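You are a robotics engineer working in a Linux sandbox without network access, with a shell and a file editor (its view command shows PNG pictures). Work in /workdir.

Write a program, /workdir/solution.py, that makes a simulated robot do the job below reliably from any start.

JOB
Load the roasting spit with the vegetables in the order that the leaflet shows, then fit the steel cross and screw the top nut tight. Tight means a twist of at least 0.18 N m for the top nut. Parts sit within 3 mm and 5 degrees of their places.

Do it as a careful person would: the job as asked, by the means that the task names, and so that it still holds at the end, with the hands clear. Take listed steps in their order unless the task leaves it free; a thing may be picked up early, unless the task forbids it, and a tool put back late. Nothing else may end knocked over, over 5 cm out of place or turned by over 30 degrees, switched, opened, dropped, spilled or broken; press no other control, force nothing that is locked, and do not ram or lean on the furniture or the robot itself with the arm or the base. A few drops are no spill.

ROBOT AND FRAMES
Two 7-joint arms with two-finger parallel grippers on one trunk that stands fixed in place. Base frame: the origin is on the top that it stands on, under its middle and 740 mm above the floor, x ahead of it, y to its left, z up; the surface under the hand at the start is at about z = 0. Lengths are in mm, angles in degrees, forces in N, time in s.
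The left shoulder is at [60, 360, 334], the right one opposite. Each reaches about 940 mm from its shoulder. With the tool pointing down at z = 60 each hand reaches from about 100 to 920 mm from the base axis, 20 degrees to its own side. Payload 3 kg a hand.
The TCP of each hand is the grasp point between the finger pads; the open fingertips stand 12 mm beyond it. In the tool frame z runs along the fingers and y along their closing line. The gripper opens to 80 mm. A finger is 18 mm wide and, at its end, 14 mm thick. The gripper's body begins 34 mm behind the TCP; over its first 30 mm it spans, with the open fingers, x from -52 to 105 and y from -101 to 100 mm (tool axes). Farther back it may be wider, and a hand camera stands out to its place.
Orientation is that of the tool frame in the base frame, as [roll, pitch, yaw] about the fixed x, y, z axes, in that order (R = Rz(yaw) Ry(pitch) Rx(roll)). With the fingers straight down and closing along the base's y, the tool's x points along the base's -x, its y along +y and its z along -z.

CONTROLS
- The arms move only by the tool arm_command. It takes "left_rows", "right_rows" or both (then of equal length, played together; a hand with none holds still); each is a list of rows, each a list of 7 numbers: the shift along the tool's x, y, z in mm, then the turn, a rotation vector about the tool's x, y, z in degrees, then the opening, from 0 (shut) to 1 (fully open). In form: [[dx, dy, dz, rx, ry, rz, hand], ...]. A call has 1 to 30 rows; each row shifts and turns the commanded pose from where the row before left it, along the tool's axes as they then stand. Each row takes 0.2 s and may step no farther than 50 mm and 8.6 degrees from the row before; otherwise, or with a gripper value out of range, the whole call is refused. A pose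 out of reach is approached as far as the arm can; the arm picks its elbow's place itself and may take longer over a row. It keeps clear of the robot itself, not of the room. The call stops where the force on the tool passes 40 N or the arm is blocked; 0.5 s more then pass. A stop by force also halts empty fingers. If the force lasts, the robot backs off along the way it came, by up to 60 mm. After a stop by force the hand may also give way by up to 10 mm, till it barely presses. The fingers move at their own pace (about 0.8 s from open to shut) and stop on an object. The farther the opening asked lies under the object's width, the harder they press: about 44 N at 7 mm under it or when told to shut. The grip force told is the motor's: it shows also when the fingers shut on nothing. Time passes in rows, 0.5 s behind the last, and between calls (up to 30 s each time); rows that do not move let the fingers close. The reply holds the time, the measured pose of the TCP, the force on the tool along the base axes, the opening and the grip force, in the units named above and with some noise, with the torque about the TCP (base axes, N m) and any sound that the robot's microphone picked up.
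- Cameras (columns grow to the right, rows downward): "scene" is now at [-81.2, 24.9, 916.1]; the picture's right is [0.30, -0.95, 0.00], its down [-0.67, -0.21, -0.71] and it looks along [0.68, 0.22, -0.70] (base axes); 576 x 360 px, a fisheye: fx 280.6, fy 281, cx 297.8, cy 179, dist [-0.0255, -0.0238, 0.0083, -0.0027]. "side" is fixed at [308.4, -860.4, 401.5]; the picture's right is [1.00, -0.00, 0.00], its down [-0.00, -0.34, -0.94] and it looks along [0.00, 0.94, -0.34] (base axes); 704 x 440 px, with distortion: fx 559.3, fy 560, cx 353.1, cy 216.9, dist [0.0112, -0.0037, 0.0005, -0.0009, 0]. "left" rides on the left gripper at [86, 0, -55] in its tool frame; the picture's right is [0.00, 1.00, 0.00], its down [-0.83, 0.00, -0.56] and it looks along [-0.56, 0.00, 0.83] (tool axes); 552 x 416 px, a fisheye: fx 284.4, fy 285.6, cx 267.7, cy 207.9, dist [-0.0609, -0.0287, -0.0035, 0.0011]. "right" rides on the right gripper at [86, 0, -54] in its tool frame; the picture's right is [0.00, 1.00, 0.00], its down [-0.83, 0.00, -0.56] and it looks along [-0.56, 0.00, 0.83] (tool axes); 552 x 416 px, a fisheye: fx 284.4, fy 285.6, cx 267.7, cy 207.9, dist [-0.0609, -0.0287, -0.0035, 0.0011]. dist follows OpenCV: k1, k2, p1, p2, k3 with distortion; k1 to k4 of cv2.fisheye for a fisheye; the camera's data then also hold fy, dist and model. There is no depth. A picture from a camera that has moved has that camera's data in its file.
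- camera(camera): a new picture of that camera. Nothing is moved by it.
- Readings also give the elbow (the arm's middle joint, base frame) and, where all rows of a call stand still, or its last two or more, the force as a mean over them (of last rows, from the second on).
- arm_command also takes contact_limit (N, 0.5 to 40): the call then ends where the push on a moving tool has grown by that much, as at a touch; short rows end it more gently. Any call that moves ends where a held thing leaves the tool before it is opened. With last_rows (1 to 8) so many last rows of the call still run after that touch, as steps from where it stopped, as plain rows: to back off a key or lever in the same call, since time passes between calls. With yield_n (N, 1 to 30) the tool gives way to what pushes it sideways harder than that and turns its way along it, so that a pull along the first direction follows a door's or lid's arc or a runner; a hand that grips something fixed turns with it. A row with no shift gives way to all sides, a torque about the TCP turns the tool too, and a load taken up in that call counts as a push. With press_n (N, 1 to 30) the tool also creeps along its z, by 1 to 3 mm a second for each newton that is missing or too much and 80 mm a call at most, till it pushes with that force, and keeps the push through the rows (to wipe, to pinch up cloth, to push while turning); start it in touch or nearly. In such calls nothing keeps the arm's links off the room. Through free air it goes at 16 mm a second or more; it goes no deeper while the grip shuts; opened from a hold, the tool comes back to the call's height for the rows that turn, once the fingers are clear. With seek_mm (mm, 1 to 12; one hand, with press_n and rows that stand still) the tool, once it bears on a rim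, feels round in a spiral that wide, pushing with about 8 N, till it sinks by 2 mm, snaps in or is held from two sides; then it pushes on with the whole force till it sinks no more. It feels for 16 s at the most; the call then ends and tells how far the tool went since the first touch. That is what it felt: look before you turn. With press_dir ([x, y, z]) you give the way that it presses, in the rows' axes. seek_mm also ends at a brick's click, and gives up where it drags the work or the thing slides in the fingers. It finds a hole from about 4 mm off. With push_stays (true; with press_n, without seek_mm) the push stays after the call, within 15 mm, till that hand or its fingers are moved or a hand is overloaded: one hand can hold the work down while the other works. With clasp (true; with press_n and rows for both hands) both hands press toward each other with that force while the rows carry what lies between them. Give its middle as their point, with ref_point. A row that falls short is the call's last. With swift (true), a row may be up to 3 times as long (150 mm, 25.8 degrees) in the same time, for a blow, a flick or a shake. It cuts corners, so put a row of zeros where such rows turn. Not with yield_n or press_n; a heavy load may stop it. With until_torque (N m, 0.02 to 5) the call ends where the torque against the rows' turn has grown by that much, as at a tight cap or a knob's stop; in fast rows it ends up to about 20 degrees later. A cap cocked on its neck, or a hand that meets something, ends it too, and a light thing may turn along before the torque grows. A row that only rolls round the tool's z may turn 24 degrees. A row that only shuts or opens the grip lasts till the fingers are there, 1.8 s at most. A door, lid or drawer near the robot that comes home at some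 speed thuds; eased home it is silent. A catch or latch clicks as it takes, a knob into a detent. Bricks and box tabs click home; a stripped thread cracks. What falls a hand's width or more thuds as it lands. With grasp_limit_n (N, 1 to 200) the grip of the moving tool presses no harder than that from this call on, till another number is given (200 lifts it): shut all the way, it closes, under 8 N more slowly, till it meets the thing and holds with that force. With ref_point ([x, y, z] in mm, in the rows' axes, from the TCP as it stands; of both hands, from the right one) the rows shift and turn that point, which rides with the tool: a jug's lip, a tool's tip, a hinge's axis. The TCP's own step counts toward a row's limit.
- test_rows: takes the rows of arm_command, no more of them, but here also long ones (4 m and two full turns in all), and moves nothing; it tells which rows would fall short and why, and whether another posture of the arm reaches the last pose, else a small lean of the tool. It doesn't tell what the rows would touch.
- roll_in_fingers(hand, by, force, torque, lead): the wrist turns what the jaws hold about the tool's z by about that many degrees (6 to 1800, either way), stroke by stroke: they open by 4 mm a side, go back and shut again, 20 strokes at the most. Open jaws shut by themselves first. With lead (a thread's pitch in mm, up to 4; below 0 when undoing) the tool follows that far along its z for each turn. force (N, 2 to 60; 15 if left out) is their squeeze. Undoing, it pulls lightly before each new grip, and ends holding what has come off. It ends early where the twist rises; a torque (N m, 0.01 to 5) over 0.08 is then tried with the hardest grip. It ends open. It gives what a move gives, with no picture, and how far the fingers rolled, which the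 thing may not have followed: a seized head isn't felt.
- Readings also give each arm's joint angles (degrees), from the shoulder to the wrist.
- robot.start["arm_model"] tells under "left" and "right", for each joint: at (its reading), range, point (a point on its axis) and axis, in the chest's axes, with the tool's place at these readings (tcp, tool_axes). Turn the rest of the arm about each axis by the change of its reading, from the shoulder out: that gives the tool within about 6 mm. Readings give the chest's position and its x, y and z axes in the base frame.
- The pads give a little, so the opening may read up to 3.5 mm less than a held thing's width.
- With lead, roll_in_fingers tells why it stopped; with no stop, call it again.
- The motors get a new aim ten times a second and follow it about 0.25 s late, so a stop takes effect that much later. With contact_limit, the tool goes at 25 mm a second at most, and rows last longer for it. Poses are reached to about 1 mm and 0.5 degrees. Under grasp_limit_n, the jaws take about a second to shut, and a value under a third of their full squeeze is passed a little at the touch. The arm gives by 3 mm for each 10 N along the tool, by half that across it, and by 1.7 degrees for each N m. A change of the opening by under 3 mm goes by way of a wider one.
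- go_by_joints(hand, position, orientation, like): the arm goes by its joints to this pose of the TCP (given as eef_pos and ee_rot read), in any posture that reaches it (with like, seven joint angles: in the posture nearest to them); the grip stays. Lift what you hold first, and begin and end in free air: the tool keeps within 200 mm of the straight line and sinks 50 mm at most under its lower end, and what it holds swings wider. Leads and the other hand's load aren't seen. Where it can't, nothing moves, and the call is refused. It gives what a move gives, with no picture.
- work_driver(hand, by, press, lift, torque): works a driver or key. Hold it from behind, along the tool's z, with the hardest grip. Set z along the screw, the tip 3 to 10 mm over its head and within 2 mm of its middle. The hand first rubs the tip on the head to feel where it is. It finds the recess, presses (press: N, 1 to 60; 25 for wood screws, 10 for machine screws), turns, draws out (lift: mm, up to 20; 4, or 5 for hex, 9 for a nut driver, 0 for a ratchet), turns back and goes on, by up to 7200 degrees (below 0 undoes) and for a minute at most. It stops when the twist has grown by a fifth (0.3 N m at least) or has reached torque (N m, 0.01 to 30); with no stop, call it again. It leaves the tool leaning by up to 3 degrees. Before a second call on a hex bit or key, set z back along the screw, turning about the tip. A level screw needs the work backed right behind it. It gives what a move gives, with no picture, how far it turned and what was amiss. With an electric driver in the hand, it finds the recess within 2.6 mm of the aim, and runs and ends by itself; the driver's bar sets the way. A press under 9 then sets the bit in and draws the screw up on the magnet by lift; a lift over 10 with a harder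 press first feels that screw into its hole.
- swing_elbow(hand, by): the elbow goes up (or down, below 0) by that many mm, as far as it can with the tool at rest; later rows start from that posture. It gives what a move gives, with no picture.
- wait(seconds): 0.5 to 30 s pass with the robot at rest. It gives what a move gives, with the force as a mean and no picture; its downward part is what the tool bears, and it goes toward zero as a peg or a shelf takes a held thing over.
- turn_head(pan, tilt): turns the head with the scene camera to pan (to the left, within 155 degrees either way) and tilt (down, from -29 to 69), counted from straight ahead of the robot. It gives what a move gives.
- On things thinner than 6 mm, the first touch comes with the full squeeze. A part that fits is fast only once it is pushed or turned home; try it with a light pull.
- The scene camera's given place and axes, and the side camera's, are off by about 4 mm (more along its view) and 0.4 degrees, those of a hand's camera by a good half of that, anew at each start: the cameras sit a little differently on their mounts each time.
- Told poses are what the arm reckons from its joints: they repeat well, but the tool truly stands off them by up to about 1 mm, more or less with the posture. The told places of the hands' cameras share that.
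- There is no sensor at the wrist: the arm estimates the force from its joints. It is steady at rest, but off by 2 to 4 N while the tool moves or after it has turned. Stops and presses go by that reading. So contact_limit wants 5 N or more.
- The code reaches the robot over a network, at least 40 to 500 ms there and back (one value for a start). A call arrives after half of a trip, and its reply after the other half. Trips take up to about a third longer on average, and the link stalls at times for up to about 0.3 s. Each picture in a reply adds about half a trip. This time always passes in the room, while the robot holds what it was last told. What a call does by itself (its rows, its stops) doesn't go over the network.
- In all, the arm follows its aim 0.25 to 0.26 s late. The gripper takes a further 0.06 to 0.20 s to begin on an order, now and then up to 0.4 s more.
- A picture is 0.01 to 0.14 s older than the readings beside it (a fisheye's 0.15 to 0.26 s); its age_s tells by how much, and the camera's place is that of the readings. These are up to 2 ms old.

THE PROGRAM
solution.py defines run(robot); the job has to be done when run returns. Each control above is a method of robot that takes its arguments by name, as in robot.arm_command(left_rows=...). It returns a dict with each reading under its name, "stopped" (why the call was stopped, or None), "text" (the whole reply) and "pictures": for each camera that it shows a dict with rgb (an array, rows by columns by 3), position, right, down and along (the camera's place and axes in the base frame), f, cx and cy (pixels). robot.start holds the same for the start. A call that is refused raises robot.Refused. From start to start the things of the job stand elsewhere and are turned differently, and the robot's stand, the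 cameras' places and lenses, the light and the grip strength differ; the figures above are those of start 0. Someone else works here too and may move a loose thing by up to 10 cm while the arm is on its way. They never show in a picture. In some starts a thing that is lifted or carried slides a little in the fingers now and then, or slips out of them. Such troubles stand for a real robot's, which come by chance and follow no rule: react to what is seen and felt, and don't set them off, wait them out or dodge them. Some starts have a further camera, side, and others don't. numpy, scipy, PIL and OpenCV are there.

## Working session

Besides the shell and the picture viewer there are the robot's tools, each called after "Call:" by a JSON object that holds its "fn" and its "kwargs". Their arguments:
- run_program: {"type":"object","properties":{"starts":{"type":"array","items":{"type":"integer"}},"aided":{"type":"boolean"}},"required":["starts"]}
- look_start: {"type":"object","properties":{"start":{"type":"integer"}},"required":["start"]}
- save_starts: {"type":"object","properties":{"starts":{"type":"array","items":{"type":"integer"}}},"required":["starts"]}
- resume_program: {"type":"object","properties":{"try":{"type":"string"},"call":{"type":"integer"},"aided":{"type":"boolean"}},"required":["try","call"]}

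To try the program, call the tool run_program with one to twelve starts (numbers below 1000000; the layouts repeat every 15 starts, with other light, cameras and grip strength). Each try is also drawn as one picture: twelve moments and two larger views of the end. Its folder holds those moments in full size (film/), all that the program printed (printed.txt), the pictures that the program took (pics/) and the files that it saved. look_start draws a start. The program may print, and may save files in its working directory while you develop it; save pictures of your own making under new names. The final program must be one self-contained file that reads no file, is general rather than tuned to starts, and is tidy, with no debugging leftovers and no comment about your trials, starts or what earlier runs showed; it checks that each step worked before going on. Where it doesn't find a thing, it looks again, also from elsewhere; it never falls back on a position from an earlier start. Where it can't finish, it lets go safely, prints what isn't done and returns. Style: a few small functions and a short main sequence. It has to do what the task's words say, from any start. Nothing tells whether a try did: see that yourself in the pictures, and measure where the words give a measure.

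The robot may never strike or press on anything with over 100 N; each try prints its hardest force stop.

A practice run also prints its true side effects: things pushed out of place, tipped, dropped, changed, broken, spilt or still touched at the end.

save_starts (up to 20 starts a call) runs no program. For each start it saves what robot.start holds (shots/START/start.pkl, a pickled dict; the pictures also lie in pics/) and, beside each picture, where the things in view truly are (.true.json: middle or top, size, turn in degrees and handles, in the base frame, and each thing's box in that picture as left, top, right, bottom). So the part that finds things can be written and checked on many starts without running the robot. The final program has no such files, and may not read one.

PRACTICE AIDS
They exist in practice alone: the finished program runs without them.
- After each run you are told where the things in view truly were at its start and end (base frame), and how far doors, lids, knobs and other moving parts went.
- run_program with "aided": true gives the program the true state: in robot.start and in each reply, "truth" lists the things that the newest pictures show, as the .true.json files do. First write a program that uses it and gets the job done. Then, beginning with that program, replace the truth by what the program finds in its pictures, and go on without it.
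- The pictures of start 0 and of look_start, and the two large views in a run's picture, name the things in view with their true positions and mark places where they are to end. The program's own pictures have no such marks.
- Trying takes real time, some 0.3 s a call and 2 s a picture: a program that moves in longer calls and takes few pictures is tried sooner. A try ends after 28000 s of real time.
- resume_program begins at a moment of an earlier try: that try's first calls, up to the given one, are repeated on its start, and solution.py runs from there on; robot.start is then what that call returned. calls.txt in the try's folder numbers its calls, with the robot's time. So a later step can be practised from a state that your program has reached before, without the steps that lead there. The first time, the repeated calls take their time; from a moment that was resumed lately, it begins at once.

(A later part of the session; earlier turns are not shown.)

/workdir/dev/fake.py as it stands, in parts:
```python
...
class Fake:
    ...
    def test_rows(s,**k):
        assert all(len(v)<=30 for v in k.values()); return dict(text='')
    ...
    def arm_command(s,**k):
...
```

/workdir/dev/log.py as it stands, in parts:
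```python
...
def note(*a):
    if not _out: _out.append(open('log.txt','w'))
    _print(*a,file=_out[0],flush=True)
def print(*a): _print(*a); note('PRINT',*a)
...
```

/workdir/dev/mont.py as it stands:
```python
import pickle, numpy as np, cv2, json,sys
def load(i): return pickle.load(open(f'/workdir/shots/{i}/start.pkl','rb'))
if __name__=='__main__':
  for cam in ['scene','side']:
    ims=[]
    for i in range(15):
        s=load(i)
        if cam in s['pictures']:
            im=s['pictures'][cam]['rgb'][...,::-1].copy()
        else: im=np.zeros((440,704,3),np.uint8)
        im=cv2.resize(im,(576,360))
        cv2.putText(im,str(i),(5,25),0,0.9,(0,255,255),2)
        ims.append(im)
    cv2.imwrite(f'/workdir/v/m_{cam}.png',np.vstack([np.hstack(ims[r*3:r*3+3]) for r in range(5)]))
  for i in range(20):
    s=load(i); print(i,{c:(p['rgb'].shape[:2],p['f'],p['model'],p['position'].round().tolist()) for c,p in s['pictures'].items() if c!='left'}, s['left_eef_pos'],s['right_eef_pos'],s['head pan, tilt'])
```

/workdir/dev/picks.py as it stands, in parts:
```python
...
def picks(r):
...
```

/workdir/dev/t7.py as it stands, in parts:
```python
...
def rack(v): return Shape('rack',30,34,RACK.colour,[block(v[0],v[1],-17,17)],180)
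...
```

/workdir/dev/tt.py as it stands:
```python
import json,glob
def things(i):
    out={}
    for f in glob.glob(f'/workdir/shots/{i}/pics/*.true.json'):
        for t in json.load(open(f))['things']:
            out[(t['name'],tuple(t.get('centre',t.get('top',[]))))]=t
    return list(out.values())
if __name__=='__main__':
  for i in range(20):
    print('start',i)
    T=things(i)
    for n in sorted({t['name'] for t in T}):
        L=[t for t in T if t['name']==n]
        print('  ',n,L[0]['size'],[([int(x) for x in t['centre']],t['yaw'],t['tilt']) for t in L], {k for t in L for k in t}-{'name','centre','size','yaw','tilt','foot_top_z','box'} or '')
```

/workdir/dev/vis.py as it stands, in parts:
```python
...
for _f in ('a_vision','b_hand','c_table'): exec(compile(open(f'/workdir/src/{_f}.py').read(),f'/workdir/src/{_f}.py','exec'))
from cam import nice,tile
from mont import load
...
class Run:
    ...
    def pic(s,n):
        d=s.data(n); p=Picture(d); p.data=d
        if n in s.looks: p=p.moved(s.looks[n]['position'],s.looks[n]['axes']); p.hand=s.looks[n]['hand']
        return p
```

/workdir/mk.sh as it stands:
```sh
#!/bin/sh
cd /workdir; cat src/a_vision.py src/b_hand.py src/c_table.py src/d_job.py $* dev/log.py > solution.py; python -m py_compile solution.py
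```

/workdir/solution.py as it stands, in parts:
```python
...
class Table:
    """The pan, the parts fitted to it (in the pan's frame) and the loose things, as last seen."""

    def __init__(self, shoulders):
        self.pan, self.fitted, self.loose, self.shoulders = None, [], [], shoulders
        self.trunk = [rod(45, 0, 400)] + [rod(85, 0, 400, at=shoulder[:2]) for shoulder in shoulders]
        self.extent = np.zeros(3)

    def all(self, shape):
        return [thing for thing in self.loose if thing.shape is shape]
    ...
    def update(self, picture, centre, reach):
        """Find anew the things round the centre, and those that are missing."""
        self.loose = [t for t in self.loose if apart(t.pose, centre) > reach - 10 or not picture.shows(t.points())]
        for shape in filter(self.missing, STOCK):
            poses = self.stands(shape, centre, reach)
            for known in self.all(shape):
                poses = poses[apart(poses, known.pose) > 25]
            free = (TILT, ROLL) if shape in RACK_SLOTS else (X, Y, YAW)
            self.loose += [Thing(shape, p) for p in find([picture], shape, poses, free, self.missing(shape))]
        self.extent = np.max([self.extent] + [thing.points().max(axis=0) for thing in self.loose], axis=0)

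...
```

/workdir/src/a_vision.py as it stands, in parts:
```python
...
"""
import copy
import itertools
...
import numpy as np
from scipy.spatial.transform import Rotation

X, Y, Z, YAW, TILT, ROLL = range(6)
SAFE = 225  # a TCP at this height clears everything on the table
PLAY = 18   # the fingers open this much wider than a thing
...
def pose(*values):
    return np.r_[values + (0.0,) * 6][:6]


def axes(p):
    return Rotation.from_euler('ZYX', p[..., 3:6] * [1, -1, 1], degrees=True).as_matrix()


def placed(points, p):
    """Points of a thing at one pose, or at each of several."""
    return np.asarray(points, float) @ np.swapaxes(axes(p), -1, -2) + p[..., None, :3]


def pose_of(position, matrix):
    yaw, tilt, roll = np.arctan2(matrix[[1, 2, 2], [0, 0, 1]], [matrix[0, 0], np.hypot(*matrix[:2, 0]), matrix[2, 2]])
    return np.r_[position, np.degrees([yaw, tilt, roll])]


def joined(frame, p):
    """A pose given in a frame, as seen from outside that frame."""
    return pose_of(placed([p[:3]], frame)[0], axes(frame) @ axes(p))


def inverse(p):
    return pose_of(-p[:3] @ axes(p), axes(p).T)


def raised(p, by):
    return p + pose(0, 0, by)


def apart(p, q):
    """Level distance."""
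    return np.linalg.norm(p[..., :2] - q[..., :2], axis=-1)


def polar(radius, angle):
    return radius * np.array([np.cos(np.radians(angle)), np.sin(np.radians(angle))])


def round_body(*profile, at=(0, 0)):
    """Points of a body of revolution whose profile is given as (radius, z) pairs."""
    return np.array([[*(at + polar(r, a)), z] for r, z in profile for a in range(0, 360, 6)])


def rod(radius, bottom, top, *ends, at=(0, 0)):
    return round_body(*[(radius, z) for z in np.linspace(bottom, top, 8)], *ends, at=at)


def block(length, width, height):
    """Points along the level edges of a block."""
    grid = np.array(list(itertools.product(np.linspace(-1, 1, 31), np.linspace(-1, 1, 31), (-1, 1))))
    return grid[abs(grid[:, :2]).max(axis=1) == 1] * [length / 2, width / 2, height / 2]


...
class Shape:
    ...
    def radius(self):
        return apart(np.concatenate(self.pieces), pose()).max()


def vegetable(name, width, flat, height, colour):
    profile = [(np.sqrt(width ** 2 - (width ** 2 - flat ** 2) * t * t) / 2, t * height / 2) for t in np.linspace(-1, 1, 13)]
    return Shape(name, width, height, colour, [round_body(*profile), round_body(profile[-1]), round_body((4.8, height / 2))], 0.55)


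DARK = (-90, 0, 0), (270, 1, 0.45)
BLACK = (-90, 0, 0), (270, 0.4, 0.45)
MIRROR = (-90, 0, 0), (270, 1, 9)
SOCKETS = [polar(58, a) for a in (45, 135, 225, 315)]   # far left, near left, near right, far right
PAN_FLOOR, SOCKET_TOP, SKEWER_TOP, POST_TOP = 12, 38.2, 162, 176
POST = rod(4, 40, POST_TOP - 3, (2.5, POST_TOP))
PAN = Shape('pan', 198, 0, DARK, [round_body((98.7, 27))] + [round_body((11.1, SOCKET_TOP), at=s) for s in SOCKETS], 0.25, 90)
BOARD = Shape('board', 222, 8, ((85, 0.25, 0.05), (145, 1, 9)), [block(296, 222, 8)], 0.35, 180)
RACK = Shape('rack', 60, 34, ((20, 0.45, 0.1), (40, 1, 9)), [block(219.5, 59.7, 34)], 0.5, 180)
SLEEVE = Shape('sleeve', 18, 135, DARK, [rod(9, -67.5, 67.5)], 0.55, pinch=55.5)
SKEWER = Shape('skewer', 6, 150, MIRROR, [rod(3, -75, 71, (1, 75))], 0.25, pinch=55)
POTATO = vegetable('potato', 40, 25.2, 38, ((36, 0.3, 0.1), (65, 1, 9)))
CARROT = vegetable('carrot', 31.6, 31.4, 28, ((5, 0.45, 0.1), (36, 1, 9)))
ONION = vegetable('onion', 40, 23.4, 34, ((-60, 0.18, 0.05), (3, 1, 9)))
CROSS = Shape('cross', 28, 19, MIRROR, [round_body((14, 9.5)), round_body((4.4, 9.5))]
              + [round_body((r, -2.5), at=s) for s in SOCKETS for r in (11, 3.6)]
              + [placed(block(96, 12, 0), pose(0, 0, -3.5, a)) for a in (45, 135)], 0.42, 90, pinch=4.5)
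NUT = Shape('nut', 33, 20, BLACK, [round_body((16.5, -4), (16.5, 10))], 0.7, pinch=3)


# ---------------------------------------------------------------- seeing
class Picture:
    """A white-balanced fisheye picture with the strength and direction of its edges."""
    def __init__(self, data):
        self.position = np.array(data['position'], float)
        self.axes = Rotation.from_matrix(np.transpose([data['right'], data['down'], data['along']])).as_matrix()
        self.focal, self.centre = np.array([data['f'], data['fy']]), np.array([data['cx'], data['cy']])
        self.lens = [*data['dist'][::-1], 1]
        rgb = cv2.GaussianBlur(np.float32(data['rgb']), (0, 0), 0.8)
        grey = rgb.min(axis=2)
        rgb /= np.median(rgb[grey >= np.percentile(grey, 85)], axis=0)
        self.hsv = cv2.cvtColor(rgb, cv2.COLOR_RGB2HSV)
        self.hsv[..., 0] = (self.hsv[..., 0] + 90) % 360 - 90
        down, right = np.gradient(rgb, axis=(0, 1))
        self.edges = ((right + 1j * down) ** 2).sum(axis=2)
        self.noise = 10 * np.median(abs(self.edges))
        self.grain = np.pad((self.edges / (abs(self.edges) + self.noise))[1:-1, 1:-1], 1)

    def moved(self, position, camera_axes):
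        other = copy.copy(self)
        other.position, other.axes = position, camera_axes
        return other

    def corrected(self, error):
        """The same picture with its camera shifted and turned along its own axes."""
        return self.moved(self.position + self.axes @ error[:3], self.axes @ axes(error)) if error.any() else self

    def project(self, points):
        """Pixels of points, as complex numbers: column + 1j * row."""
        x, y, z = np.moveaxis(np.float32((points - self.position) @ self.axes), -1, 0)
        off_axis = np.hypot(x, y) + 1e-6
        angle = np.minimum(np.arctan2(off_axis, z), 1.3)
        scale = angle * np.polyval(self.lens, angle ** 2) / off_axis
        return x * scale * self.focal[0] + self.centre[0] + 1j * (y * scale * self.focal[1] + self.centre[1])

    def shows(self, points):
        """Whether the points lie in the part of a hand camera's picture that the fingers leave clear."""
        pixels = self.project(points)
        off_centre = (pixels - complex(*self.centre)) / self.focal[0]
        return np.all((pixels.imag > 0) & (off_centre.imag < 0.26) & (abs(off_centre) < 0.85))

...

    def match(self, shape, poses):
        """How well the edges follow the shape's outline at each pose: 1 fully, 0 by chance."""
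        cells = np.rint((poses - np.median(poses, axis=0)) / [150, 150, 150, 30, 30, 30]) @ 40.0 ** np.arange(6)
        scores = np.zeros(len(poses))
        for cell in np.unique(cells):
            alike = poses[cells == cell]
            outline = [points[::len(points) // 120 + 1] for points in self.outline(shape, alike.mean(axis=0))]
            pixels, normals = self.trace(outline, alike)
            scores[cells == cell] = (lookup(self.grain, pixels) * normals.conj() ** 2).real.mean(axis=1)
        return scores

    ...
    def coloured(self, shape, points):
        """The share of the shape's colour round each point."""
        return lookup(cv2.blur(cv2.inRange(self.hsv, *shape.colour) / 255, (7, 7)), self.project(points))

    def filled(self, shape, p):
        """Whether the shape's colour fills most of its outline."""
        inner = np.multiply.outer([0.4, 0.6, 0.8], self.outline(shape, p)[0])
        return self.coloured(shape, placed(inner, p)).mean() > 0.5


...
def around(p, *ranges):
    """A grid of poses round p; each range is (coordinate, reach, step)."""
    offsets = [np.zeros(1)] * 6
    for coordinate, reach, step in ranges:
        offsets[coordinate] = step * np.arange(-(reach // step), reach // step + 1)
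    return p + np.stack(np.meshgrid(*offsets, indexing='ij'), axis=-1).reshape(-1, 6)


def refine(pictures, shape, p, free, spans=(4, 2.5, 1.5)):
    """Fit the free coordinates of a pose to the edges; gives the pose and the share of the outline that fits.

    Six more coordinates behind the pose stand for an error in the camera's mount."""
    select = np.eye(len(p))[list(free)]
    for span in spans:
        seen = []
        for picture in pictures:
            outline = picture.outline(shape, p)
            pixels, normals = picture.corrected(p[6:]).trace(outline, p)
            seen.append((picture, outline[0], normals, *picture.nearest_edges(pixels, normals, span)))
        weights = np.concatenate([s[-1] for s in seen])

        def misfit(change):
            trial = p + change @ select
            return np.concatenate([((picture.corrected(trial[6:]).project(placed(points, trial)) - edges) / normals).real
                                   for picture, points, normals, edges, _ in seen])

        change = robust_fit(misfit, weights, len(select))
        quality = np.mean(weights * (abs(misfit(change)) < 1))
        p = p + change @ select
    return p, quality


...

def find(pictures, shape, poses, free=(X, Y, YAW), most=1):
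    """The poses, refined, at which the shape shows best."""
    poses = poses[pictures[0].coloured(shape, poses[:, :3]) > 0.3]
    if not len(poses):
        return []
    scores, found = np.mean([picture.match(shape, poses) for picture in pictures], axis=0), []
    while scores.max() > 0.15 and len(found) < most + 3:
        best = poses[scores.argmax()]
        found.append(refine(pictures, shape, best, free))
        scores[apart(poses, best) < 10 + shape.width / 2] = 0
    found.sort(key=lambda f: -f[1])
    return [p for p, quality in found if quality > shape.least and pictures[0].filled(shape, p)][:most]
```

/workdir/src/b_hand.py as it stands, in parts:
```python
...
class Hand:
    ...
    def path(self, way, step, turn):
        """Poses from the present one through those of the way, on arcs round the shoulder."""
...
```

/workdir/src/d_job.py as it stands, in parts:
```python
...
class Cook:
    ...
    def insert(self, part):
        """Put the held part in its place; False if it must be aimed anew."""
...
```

View /workdir/v/a.png

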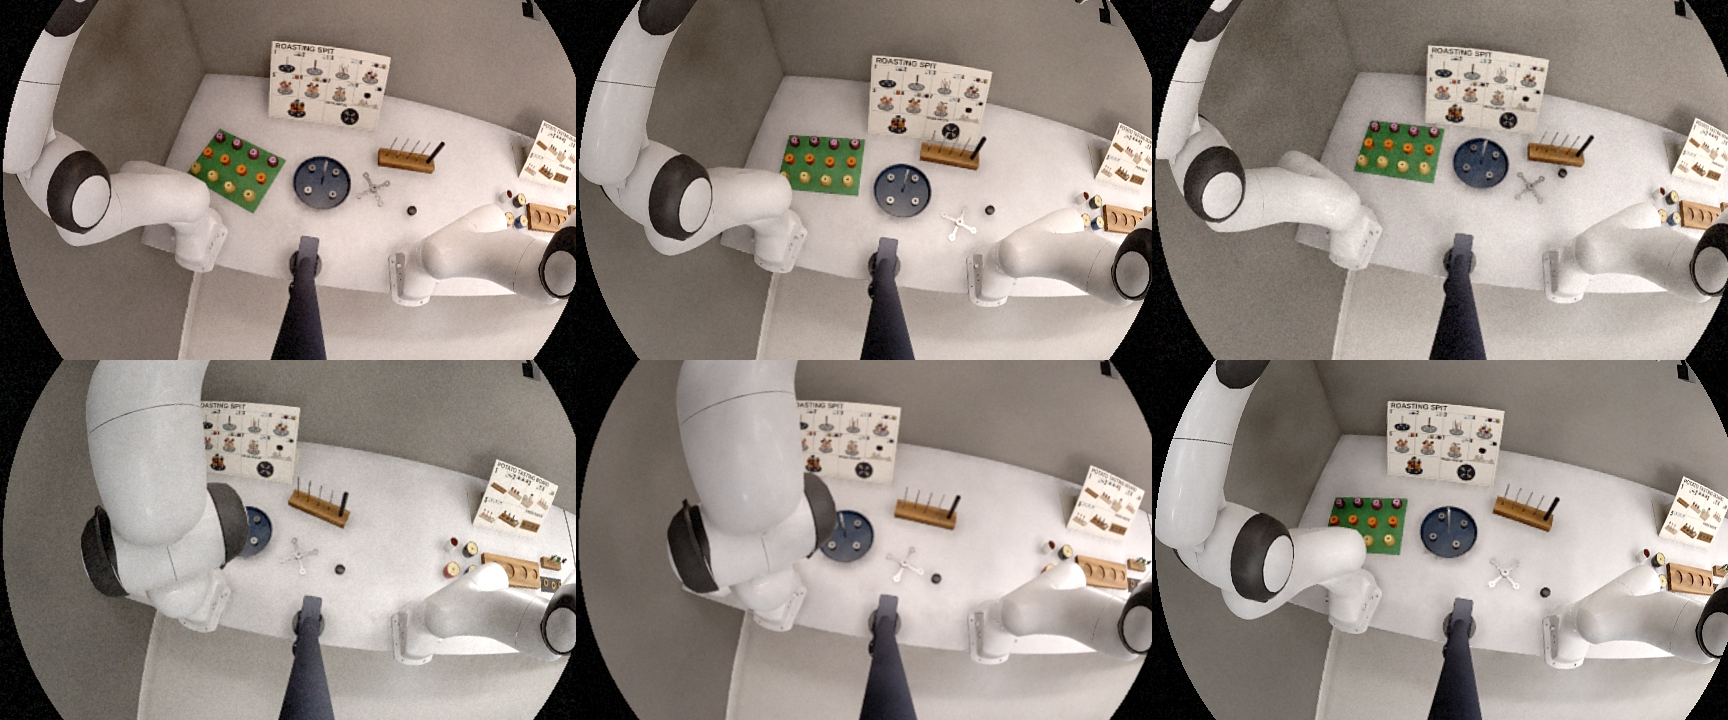

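View /workdir/start0/pics/000_side.png

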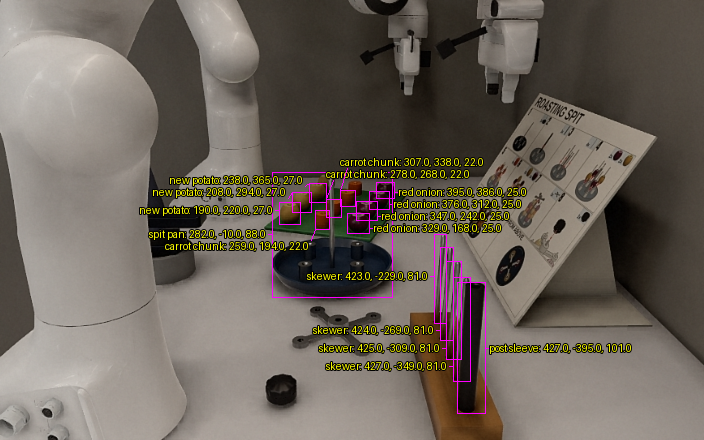

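```bash
cd /workdir && python - <<'E'
import sys; sys.path.insert(0,'/workdir/dev')
from vis import *
from scipy.optimize import least_squares
for s,c in ((15,[(272,41),(391,57),(376,131),(269,117)]),(20,[(275,45),(397,59),(385,134),(274,121)]),(27,[(236,41),(352,50),(344,127),(235,121)])):
    r=Run(f'011_start{s}'); pic=r.pic(r.ns[0]); c=np.array(c)@[1,1j]
    def f(v):
        x,y,yaw,w,h,t=v; d,z=polar(h,t); e=pic.project(placed([[d,w/2,z],[d,-w/2,z],[0,-w/2,0],[0,w/2,0]],pose(x,y,2,yaw)))-c; return np.r_[e.real,e.imag]
    o=least_squares(f,[500,0,0,420,300,58],diff_step=1e-2,x_scale=1); o=least_squares(lambda v:f(v-1000),o.x+1000,diff_step=1e-4); print(s,o.x,o.fun.round(1),pic.position)
E
```

```text
15 [1539.03 1026.41 1001.5  1423.84 1302.67 1060.44] [ 0.   0.1 -0.1 -0.   0.3 -0.3  0.2 -0.2] [-100.8   10.5  888.9]
20 [1523.41  997.3  1003.73 1438.05 1298.65 1056.37] [ 0.8  0.6 -0.5 -1.   0.2 -0.  -0.7  0.5] [-101.1   10.4  888.8]
27 [1514.25 1155.34 1004.43 1428.71 1308.8  1051.14] [ 0.   0.2 -0.1  0.   1.5 -1.4  1.1 -1.1] [-101.    10.4  888.8]
```

```bash
cd /workdir && mkdir -p old/v1 && cp src/*.py old/v1/ && python - <<'E'
p='src/a_vision.py'; s=open(p).read()
def rep(a,b):
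    global s
    assert s.count(a)==1,a
    s=s.replace(a,b)
rep('''def polar(radius, angle):''','''def lies(p):
    return axes(p)[2, 2] < 0.7


def polar(radius, angle):''')
rep('''    """Points along the level edges of a block."""
    grid = np.array(list(itertools.product(np.linspace(-1, 1, 31), np.linspace(-1, 1, 31), (-1, 1))))
    return grid[abs(grid[:, :2]).max(axis=1) == 1] * [length / 2, width / 2, height / 2]
''','''    """Points on the two level faces of a block."""
    steps = np.linspace(-0.5, 0.5, 31)
    return np.array([[x * length, y * width, z * height] for z in (-0.5, 0.5) for x in steps for y in steps])
''')
rep('''        return apart(np.concatenate(self.pieces), pose()).max()
''','''        return apart(np.concatenate(self.pieces), pose()).max()

    def with_ends(self):
        """The same shape, with more weight on the ends if it is a rod."""
        body = self.pieces[0]
        ends = [body[end * body[:, Z] > self.height / 2 - 26] for end in (1, -1) if self in RODS]
        return replace(self, pieces=self.pieces + ends)
''')
rep("MIRROR = (-90","ANY = (-90")
s=s.replace('MIRROR','ANY')
rep("[rod(3, -75, 71, (1, 75))]","[rod(3, -71, 71, (1, -75), (1, 75))]")
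rep("BOARD = Shape(","LEAFLET = Shape('leaflet', 428, 0, ANY, [block(302, 428, 0)], 0.4)\nBOARD = Shape(")
rep("0.7, pinch=3)\n","0.7, pinch=3)\nRODS, VEGETABLES = (SLEEVE, SKEWER), (POTATO, CARROT, ONION)\n")
rep("cv2.cvtColor(rgb, cv2","cv2.cvtColor(rgb + 0.03, cv2")
rep('''    def match(self, shape, poses):''','''    def match(self, shape, poses, probes=120):''')
rep("len(points) // 120 + 1","len(points) // probes + 1")
rep('''def refine(pictures''','''def alongside(p, *ranges):
    """Like around, but the shifts turn with the yaw of each pose."""
    poses = around(pose(0, 0, *p[2:]), *ranges)
    spots = complex(*p[:2]) + poses[:, :2] @ [1, 1j] * np.exp(1j * np.radians(poses[:, YAW]))
    return np.c_[spots.real, spots.imag, poses[:, 2:]]


def refine(pictures''')
rep('''        weights = np.concatenate([s[-1] for s in seen])
''','''        weights = np.concatenate([s[-1] for s in seen])
        distances = np.concatenate([np.linalg.norm(placed(s[1], p) - s[0].position, axis=1) for s in seen])
''')
rep("(abs(misfit(change)) < 1))","(abs(misfit(change)) < np.maximum(1, 200 / distances)))")
s=s[:s.index('def find(')]+'''def fits(pictures, shape, poses, free, most=1):
    """Refine those of the poses at which the shape shows best; gives pairs of pose and quality."""
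    if len(poses) > 30000:
        poses = poses[np.argsort(sum(picture.match(shape, poses, 16) for picture in pictures))[-10000:]]
    if not len(poses):
        return []
    scores, found = np.mean([picture.match(shape, poses) for picture in pictures], axis=0), []
    while scores.max() > 0.15 and len(found) < most + 3:
        best = poses[scores.argmax()]
        found.append(refine(pictures, shape, best, free))
        scores[apart(poses, best) < 10 + shape.width / 2] = 0
    return found


def find(pictures, shape, *guesses, most=1):
    """The poses at which the shape shows well enough, the best first. A guess is some poses and their free coordinates."""
    found = []
    for p, quality in sorted((fit for guess in guesses for fit in fits(pictures, shape, *guess, most)), key=lambda fit: -fit[1]):
        note('      fit', shape.name, len(pictures), p, round(quality, 2), pictures[0].filled(shape, p)) if quality > 0.3 else 0
        if quality > max(shape.least, 0.55 * lies(p)) and pictures[0].filled(shape, p) and all(apart(p, q) > 25 for q in found):
            found.append(p)
    return found[:most]
'''
open(p,'w').write(s)
E
cat > src/b_hand.py <<'E'


# ---------------------------------------------------------------- moving

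class Setback(Exception):
    """A step did not work."""


class Hand:
    """One arm. It keeps count of its commanded pose, since rows are steps from that pose."""

    DOWN = np.diag([-1.0, 1, -1])
    CAMERA = np.array([-85.7, 0, 55])

    def __init__(self, robot, side):
        self.robot, self.side, self.reply = robot, side, robot.start
        self.shoulder = np.add(robot.start['chest position'], robot.start['arm_model'][side]['point'][0])
        self.pose = self.measured()
        self.opening = self.reading('gripper_width')
        self.camera_error = pose()
        self.pan = None     # the pan's pose as this arm reckons it
        self.load = None    # the thing in the fingers, with its pose in the hand's frame

    def reading(self, name):
        return self.reply[f'{self.side}_{name}']

    def measured(self):
        tool = Rotation.from_euler('xyz', self.reading('ee_rot'), degrees=True).as_matrix()
        return self.unwound(pose_of(self.reading('eef_pos'), tool @ self.DOWN))

    def bearing(self, p):
        return np.angle(complex(*(p[:2] - self.shoulder[:2])), deg=True)

    def unwound(self, p):
        """The same pose with its yaw nearest to the middle of the wrist's range."""
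        middle = self.bearing(p) + 45
        return pose(*p[:3], middle + (p[YAW] - middle + 180) % 360 - 180, *p[4:])

    def reaches(self, p):
        """Whether the arm can come down on this pose with its elbow up, and that not far out to the left."""
        up, outward = axes(p)[:, 2], np.r_[polar(1, self.bearing(p)), 0]
        across = outward - up * (up @ outward)
        wrist = p[:3] + 207 * up - 88 * across / np.linalg.norm(across) - self.shoulder
        if np.hypot(*wrist[:2]) < 222 or np.linalg.norm(wrist) > 690 or not -85 < p[YAW] - self.bearing(p) < 165:
            return False
        lifted = complex(np.hypot(*wrist[:2]), wrist[Z] + max(self.safe_height() - p[Z], 0))
        elbow = 327 * np.cos(np.angle(lifted) + np.arccos(min((abs(lifted) ** 2 + 327 ** 2 - 393 ** 2) / (654 * abs(lifted)), 1)))
        return self.shoulder[Y] + elbow * wrist[Y] / lifted.real < max(450, p[Y])

    def room(self, p, points, opening):
        """The distance of each point from the hand at this pose."""
        gap = opening / 2
        boxes = np.array([[(-9, gap, -12), (9, gap + 14, 34)], [(-11, gap, 10), (11, gap + 28, 34)],      # fingers
                          [(-20, 0, 34), (20, 101, 100)], [(-31, 0, 43), (31, 101, 100)],                 # body
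                          [(-115, 0, 50), (52, 20, 95)], [(-50, 0, 100), (50, 50, 260)]])                 # camera, wrist
        local = placed(points, inverse(p))[:, None]
        local[..., Y] = abs(local[..., Y])
        return np.linalg.norm(local - np.clip(local, boxes[:, 0], boxes[:, 1]), axis=2).min(axis=1)

    def path(self, way, step, turn):
        """Poses from the present one through those of the way, on arcs round the shoulder."""
        path = [self.pose]
        for goal in way:
            start = path[-1]
            here, there = (complex(*(p[:2] - self.shoulder[:2])) for p in (start, goal))
            length = np.hypot(abs(np.log(there / here)) * max(abs(here), abs(there)), goal[Z] - start[Z])
            count = int(max(length / step, np.linalg.norm((goal - start)[3:]) / turn)) + 1
            for share in np.arange(1, count + 1) / count:
                spot = complex(*self.shoulder[:2]) + here * (there / here) ** share
                path.append(np.r_[spot.real, spot.imag, (start + (goal - start) * share)[2:]])
        return path

    def rows(self, path):
        tools = axes(np.array(path)) @ self.DOWN
        rows = [[*(before.T @ shift[:3]), *Rotation.from_matrix(before.T @ after).as_rotvec(degrees=True), min(self.opening / 80, 1)]
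                for shift, before, after in zip(np.diff(path, axis=0), tools, tools[1:])]
        return {f'{self.side}_rows': np.array(rows).tolist()}

    def can_go(self, *way):
        return 'fall short' not in self.robot.test_rows(**self.rows(self.path(way, 150, 45)))['text']

    def take_reply(self, reply):
        """Bring the counted pose toward the measured one; tells whether the call ran to its end."""
        self.reply = reply
        arrived = not reply['stopped'] and 'out of reach' not in reply['text']
        error = self.measured() - self.pose
        self.pose = self.pose + error * np.where(arrived & (abs(error) < [2, 2, 2, 1, 1, 1]), 0.2, 1)
        if self.load and not self.holds(self.load.shape):
            self.load = None
            raise Setback('it slipped out of the fingers')
        return arrived

    def try_move(self, *way, step=45, **options):
        way += way[-1:]
        while way:
            path = self.path(way, step, 7.5)
            path, way = path[:31], path[31:]
            reply = self.robot.arm_command(**self.rows(path), **options)
            self.pose = path[-1]
            if not self.take_reply(reply):
                return False
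        return True

    def move(self, *way, **options):
        if not self.try_move(*way, **options):
            raise Setback(f'the {self.side} arm stopped short')

    def feel_way(self, goal, slack):
        """Go gently toward the goal till something is in the way; tells whether the hand got within slack of it."""
        while True:
            start = self.pose
            if self.try_move(goal, step=4, contact_limit=9) or np.linalg.norm((goal - self.pose)[:3]) < slack:
                return True
            if np.linalg.norm((start - self.pose)[:3]) < 3:
                return False

    def press(self, force, **options):
        self.try_move(self.pose, press_n=force, press_dir=(-axes(self.pose)[2] @ self.DOWN).tolist(), **options)

    def safe_height(self):
        return SAFE + (max(np.linalg.norm(self.load.points(), axis=1).max() - 30, 0) if self.load else 0)

    def route(self, goal):
        """Up, across and down."""
        return [raised(p, max(self.safe_height() - p[Z], 0)) for p in (self.pose, goal)] + [goal]

    def travel(self, goal):
        for stage in self.path(self.route(goal), 300, 360):
            if abs(stage - self.pose).max() > 1:
                self.move(stage)
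                self.right_elbow()

    def right_elbow(self):
        """Undo the sideways drift of the elbow that rows bring about."""
        angles = self.reading('joint angles')
        if abs(angles[2]) > 12 and self.pose[Z] > self.safe_height() - 5:
            like = [(angles[0] + angles[2] + 180) % 360 - 180, angles[1] * np.cos(np.radians(angles[2])), 0, *angles[3:]]
            with contextlib.suppress(self.robot.Refused):
                self.take_reply(self.robot.go_by_joints(
                    hand=self.side, position=self.reading('eef_pos'), orientation=self.reading('ee_rot'), like=like))

    def rise(self):
        self.travel(self.route(self.pose)[0])

    def park(self):
        self.travel(pose(self.shoulder[X] + 340, self.shoulder[Y], 750, 0, 20))

    def grip(self, opening):
        self.opening = opening
        self.take_reply(self.robot.arm_command(**self.rows([self.pose] * 2)))

    def holds(self, shape):
        return 0.85 * shape.width - 2 < self.reading('gripper_width') < shape.width + 3

    def take(self, thing, grasp):
        self.move(hover(grasp), hover(grasp, 40))
        if not self.feel_way(grasp, 7):
            raise Setback('something is in the way of the fingers')
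        self.grip(0)
        if not self.holds(thing.shape):
            raise Setback('the fingers missed it')
        self.load = Thing(thing.shape, squared(joined(inverse(self.measured()), thing.pose), thing.shape))
        note('load', self.load.pose)
        if thing.shape in RODS and not lies(thing.pose):    # plumb, it comes off the rack without binding
            foot = joined(thing.pose, pose(0, 0, -thing.shape.height / 2))
            self.move(self.unwound(joined(pose(*foot[:4]), joined(inverse(foot), grasp))))

    def let_go(self):
        self.load = None
        if not self.opening:
            self.grip(self.reading('gripper_width') + PLAY)
        self.move(hover(self.pose), step=25)
        self.rise()

    def load_has_slid(self, picture):
        """Compare the held thing with where it was in the fingers, and take note of a change."""
        to_hand = inverse(self.measured())
        seen = held_pose(picture.moved(placed([picture.position], to_hand)[0], axes(to_hand) @ picture.axes), self.load)
        slid, self.load.pose = seen is not self.load.pose, seen
        return slid

    def look(self):
        picture = Picture(self.robot.camera(camera=self.side)['pictures'][self.side])
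        return picture.moved(placed([self.CAMERA], self.measured())[0], picture.axes).corrected(self.camera_error)

    def view(self, spot, yaw, tilt, aside=0, above=0):
        """The pose from which the camera has a spot of the table in the clear part of its picture."""
        p = pose(0, 0, self.safe_height() + above, yaw, tilt)
        camera = placed([self.CAMERA], p)[0]
        p[:2] = spot[:2] - camera[:2] - polar(camera[Z] * np.tan(np.radians(tilt + 21)), yaw) + polar(aside, yaw + 90)
        return self.unwound(p)


def hover(p, by=60):
    return p + pose(*axes(p)[:, 2] * by)


def hold(shape, tilt):
    """The pose of a thing in the frame of a hand that is tilted against it by this much."""
    return inverse(joined(pose(0, 0, shape.pinch, 0, tilt), pose(0, 0, 5)))


def squared(p, shape):
    """The pose of a thing in the hand once the fingers have centred it."""
    up = axes(p)[:, 2]
    tilted = pose(p[X], 0, p[Z], 0, np.degrees(np.arctan2(-up[X], up[Z])))
    return joined(tilted, pose(0, 0, 0, (joined(inverse(tilted), p)[YAW] + 45) % 90 - 45 if shape.period else 0))


def held_pose(picture, load):
    """The pose of a held thing in a picture in the hand's frame: its old one, unless another fits clearly better."""
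    shape, slides = load.shape.with_ends(), around(pose(), (X, 10, 1), (Z, 14, 1), (TILT, 30, 1.5))
    poses = np.c_[placed([load.pose[:3]], slides)[:, 0], (load.pose + slides)[:, 3:]]
    for seen, quality in fits([picture], shape, poses, (X, Y, Z, TILT, ROLL))[:1]:
        note('held', shape.name, load.pose, seen, quality)
    return load.pose
E
cat > src/c_table.py <<'E'


# ---------------------------------------------------------------- what is on the table

STOCK = {LEAFLET: 1, BOARD: 1, RACK: 1, SLEEVE: 1, SKEWER: 4, POTATO: 4, CARROT: 4, ONION: 4, CROSS: 1, NUT: 1}
RACK_SLOTS = {SLEEVE: ([82], 34), SKEWER: ([-85, -45, -5, 35], 6)}     # places along the rack, height of the foot


@dataclass(eq=False)
class Thing:
    shape: Shape
    pose: np.ndarray
    lost: bool = False  # not seen at that pose any more

    def points(self):
        return placed(np.concatenate(self.shape.pieces)[1::4], self.pose)


class Table:
    """The pan, the parts fitted to it (in the pan's frame) and the loose things, as last seen."""

    def __init__(self, shoulders):
        self.pan, self.fitted = None, []
        self.loose = [Thing(shape, pose(0, 0, -999), lost=True) for shape, count in STOCK.items() for _ in range(count)]
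        self.trunk = [rod(45, 0, 400)] + [rod(85, 0, 400, at=shoulder[:2]) for shoulder in shoulders]
        self.failed = []    # hand poses that did not work for the present part

    def all(self, *shapes, lost=(False, True)):
        return [thing for thing in self.loose if thing.shape in shapes and thing.lost in lost]

    def known(self, shape):
        return self.all(shape, lost=[False])

    def missing(self, shape):
        return self.all(shape, lost=[True])

    def spit(self):
        """The shape of the pan with what shows of its load from above."""
        tops = {tuple(socket): [ring] for socket, ring in zip(SOCKETS, PAN.pieces[1:])}
        for part in self.fitted:
            if part.shape in VEGETABLES:
                tops[tuple(part.pose[:2])] = [placed(piece, part.pose) for piece in part.shape.pieces[:2]]
        return replace(PAN, pieces=sum(tops.values(), PAN.pieces[:1] + [POST] * (not self.fitted)))

    def level(self, points):
        """The height of the surface under each point."""
        level = np.where(apart(points, self.pan) < PAN.width / 2, PAN_FLOOR, 0.0)
        for thing in self.all(BOARD, RACK):
            inside = abs(placed(points[:, :3], inverse(thing.pose))) < thing.shape.pieces[0].max(axis=0)
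            level[inside[:, X] & inside[:, Y]] = thing.shape.height
        return level

    def standing(self, shape, centre, reach):
        """The poses round the centre in which a thing may stand, and the coordinates that one picture tells."""
        step = reach / (45 if shape in (BOARD, RACK) else 75)
        poses = around(pose(*centre[:2]), (X, reach, step), (Y, reach, step), (YAW, shape.period / 2, 4))
        poses[:, Z] = self.level(poses) + shape.height / 2 if shape not in (BOARD, RACK) else shape.height / 2
        return poses, (X, Y, YAW, TILT, ROLL) if shape is CROSS else (X, Y, YAW)

    def racked(self, shape, centre, reach):
        slots, foot = RACK_SLOTS[shape]
        feet = [joined(rack.pose, pose(x, 0, foot - RACK.height / 2)) for rack in self.all(RACK) for x in np.outer(slots, (1, -1)).flat]
        poses = np.reshape([around(p, (Y, 2, 1), (X, 2, 1), (TILT, 2, 1), (ROLL, 2, 1)) for p in feet if apart(p, centre) < reach + 100], (-1, 6))
        return np.c_[placed([[0, 0, shape.height / 2]], poses)[:, 0], poses[:, 3:]] if len(poses) else poses, (TILT, ROLL)

    def lying(self, shape, centre, reach):
        across, along, turn = (2, 16, 2.5) if shape in RODS else (3, 3, 15)
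        poses = alongside(pose(*centre[:2], 0, 0, 0, 90), (X, reach, across), (Y, reach, along), (YAW, 90, turn))
        poses[:, Z] = self.level(poses) + shape.width / 2
        return poses, (X, Y, YAW)

    def update(self, picture, centre, reach, first=False):
        """Find anew the things round the centre, and those that are missing."""
        astray = [thing.shape for thing in self.loose if thing.lost and not first or lies(thing.pose)]
        for thing in self.loose:
            thing.lost |= apart(thing.pose, centre) + thing.shape.radius < reach and picture.shows(thing.points())
        for shape in filter(self.missing, STOCK):
            rests = [self.racked if shape in RODS else self.standing] * (shape is not LEAFLET)
            if shape in astray:
                rests += [self.lying] * (shape in RODS + VEGETABLES) + [self.standing] * (shape is SLEEVE)
            guesses = [self.likely(picture, shape, *rest(shape, centre, reach)) for rest in rests]
            found = find([picture], shape, *guesses, most=len(self.missing(shape)))
            missing = self.missing(shape)
            for p, thing in zip(*linear_sum_assignment(np.reshape([apart(p, t.pose) ** 0.5 for p in found for t in missing], (-1, len(missing))))):
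                missing[thing].pose, missing[thing].lost = found[p], False

    def likely(self, picture, shape, poses, free):
        """Leave out the poses that are taken or that do not show the shape's colour."""
        taken = [thing.pose for thing in self.known(shape)] + [joined(self.pan, pose(*at)) for at in SOCKETS + [(0, 0)]]
        poses = poses[picture.coloured(shape, poses[:, :3]) > 0.3]
        return poses[np.min([apart(poses, p) for p in taken], axis=0) > 25], free

    def obstacles(self, but=None):
        """Clouds of points to keep clear of. The last is a wall, as near to the left of the board as it may be."""
        spit = PAN.pieces + [POST] + [part.points() for part in self.fitted]
        pegs = [placed(rod(4, 17, 49, at=(x, 0))[::10], rack.pose) for rack in self.all(RACK) for x in (-82, 82)]
        left = max([self.pan[Y] + 480] + [t.points()[:, Y].max() + (95 if t.shape is BOARD else 40) for t in self.loose])
        wall = np.array([[x, left, z] for x in range(0, 700, 30) for z in range(0, 600, 30)])
        return [placed(points, self.pan) for points in spit] + [t.points() for t in self.loose if t is not but] + pegs + self.trunk + [wall]

    def has_room(self, hand, p):
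        return hand.room(p, np.concatenate(self.obstacles()), 80).min() > 3

    def hand_poses(self, hand, thing, held):
        """The poses at which a hand has room to hold a thing in this way, the best first."""
        clouds, options = self.obstacles(but=thing), []
        points, starts = np.concatenate(clouds), np.cumsum([0] + [len(cloud) for cloud in clouds[:-1]])
        for spin, flip in itertools.product(range(0, 360, thing.shape.period or 15), (0, 180)):
            p = hand.unwound(joined(joined(thing.pose, pose(0, 0, 0, spin, 0, flip)), inverse(held)))
            if abs(p[ROLL]) < 12 and (-53 < p[TILT] < 29 or p[Z] > 100 and -70 < p[TILT] < 55) and hand.reaches(p):
                floor = self.level(p[None])[0]
                p[Z] = max(p[Z], floor + abs(polar(1, p[TILT])) @ [12, 9] - 3)     # the fingertips may just touch down
                room = np.minimum(*(hand.room(q, points, thing.shape.width + PLAY) for q in (p, hover(p))))
                room[points[:, Z] < floor + 1] = np.inf
                crowding = np.exp(-np.minimum.reduceat(room, starts) / 8).sum() + sum(np.linalg.norm(p - q) < 40 for q in self.failed)
                if room.min() > 3:
                    options.append((crowding + abs(p[YAW] - hand.bearing(p) - 20) / 400, p))
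        return [p for _, p in sorted(options, key=lambda option: option[0])]

    def free_spots(self, thing, hands):
        """Poses like that of the thing on level spots with room for it, handy for the hands, the nearest first."""
        spots = around(pose(*self.pan[:2], 0, *thing.pose[3:]), (X, 200, 20), (Y, 600, 20))
        for hand in hands:
            spots = spots[(spots[:, X] > 180) & (apart(spots, hand.shoulder) > 240) & (apart(spots, hand.shoulder) < 720)]
        points, body = np.concatenate(self.obstacles()), thing.points() - thing.pose[:3]
        radius = apart(body, pose()).max() + 15
        for spot in sorted(spots, key=lambda p: apart(p, thing.pose)):
            levels = self.level(round_body((radius, 0), at=spot[:2]))
            if np.ptp(levels) == 0 and levels[0] <= BOARD.height and apart(points[points[:, Z] > levels[0] + 1], spot).min() > radius:
                yield raised(spot, levels[0] - body[:, Z].min())
E
sed -i 's/^import copy/import contextlib\nimport copy/; s/^from scipy.spatial/from scipy.optimize import linear_sum_assignment\nfrom scipy.spatial/' src/a_vision.py
sed -i 's/^from cam import nice,tile/from cam import nice,tile\ndef note(*a): pass/' dev/vis.py
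cat > dev/t10.py <<'E'
from picks import *
# qualities of close-up fits, of seated checks and of rim checks
A={}
for d in sys.argv[1:]:
    r=Run(d); seen=[]
    for shape,side,p,g,ns,res in picks(r):
        if len(ns)<2 or any(s is shape and apart(p,q)<5 for s,q in seen): continue
        seen.append((shape,p)); pics=[r.pic(n) for n in ns[::-1]]
        if shape in RODS: G=around(p,(X,4,1),(Y,4,1),(TILT,3,.7),(ROLL,3,.7)),(X,Y,TILT,ROLL)
        else: G=around(p,(X,5,1),(Y,5,1),(Z,8,2)),(X,Y,Z,YAW)+(TILT,ROLL)*(shape is CROSS)
        F=fits(pics,shape,*G)
        if not F: print('none',d,ns); continue
        f,q=max(F,key=lambda x:x[1]); A.setdefault(shape.name,[]).append([q]+[refine([k],shape,f,(X,Y))[1] for k in pics])
        if not (pics[0].filled(shape,f) and pics[1].filled(shape,f)): print('unfilled',d,ns,shape.name,[k.filled(shape,f) for k in pics])
        if shape is CROSS: print(d,f,q)
for k,v in A.items():
    v=np.sort(v,axis=0); print(k,len(v),'both',v[:7,0],'hover',v[:7,1],'aside',v[:5,2],'median',v[len(v)//2])
E
python dev/t10.py $(ls runs | grep ^011)
```

```text
011_start15 [ 295.4  -193.32   10.3   -12.83   -0.22   -0.01] 0.7221402844341207
011_start15 [382.57 209.05  17.51   1.46  -6.92   2.31] 0.6935676654802129
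011_start15 [382.79 208.89  17.32   1.37  -6.79   2.31] 0.7618947935396053
011_start16 [ 204.64 -229.09   10.61   33.47    0.24   -0.18] 0.7441886636620202
unfilled 011_start18 [248, 250] carrot [np.False_, np.True_]
011_start19 [ 184.01 -227.47    9.68   24.81    0.15   -0.05] 0.7373597568028422
011_start20 [ 295.68 -204.39    9.72   -0.86    0.07    0.17] 0.7355087894011285
011_start20 [349.4  220.27  16.92   0.47  -0.04  -0.12] 0.7718413302808156
011_start21 [140.69 -92.67   9.77   3.81  -0.2   -0.05] 0.6433119951418406
unfilled 011_start23 [311, 313] carrot [np.False_, np.True_]
011_start23 [226.5   69.57   9.22 -21.46  -0.12   0.13] 0.6732682603641642
011_start24 [209.39 -34.07   9.79  25.78   0.08  -0.23] 0.6531677926944989
011_start25 [ 285.36 -257.58    9.67    7.08   -0.12    0.09] 0.6529597741353705
011_start26 [ 203.23 -216.56    9.37   12.09    0.3     0.18] 0.6898922698437527
011_start26 [190.52 -41.26   9.58  -0.42  -0.06  -0.03] 0.5926076913974032
011_start27 [ 202.7  -119.13    9.93    3.84    0.1    -0.06] 0.7244153528504867
011_start27 [193.3  -48.79   9.5    0.15  -0.07   0.06] 0.6382081810886316
011_start28 [ 212.09 -207.62    8.38  -24.42    0.37    0.07] 0.7153494817457032
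011_start28 [344.23 213.    18.12   0.21  -0.15  -0.16] 0.683285298224825
sleeve 12 both [0.65 0.66 0.68 0.68 0.69 0.69 0.7 ] hover [0.57 0.59 0.63 0.67 0.68 0.68 0.75] aside [0.58 0.61 0.62 0.71 0.84] median [0.7  0.75 0.87]
skewer 48 both [0.45 0.57 0.59 0.6  0.61 0.61 0.62] hover [0.54 0.54 0.56 0.58 0.58 0.59 0.59] aside [0.28 0.59 0.66 0.67 0.68] median [0.66 0.65 0.75]
onion 48 both [0.36 0.49 0.52 0.52 0.54 0.55 0.56] hover [0.1  0.48 0.49 0.49 0.5  0.52 0.53] aside [0.62 0.64 0.64 0.64 0.65] median [0.66 0.64 0.72]
potato 52 both [0.4  0.48 0.57 0.57 0.57 0.58 0.58] hover [0.14 0.5  0.52 0.52 0.53 0.54 0.54] aside [0.57 0.63 0.63 0.64 0.64] median [0.66 0.63 0.73]
carrot 65 both [0.38 0.39 0.68 0.69 0.69 0.7  0.7 ] hover [0.05 0.05 0.58 0.62 0.63 0.63 0.63] aside [0.75 0.79 0.79 0.8  0.8 ] median [0.76 0.71 0.85]
cross 17 both [0.59 0.64 0.64 0.65 0.65 0.67 0.68] hover [0.62 0.64 0.65 0.65 0.67 0.67 0.68] aside [0.57 0.57 0.63 0.65 0.65] median [0.69 0.69 0.72]
nut 11 both [0.77 0.77 0.86 0.87 0.9  0.91 0.93] hover [0.63 0.76 0.77 0.78 0.78 0.81 0.84] aside [0.98 0.98 0.99 0.99 0.99] median [0.91 0.81 0.99]
```

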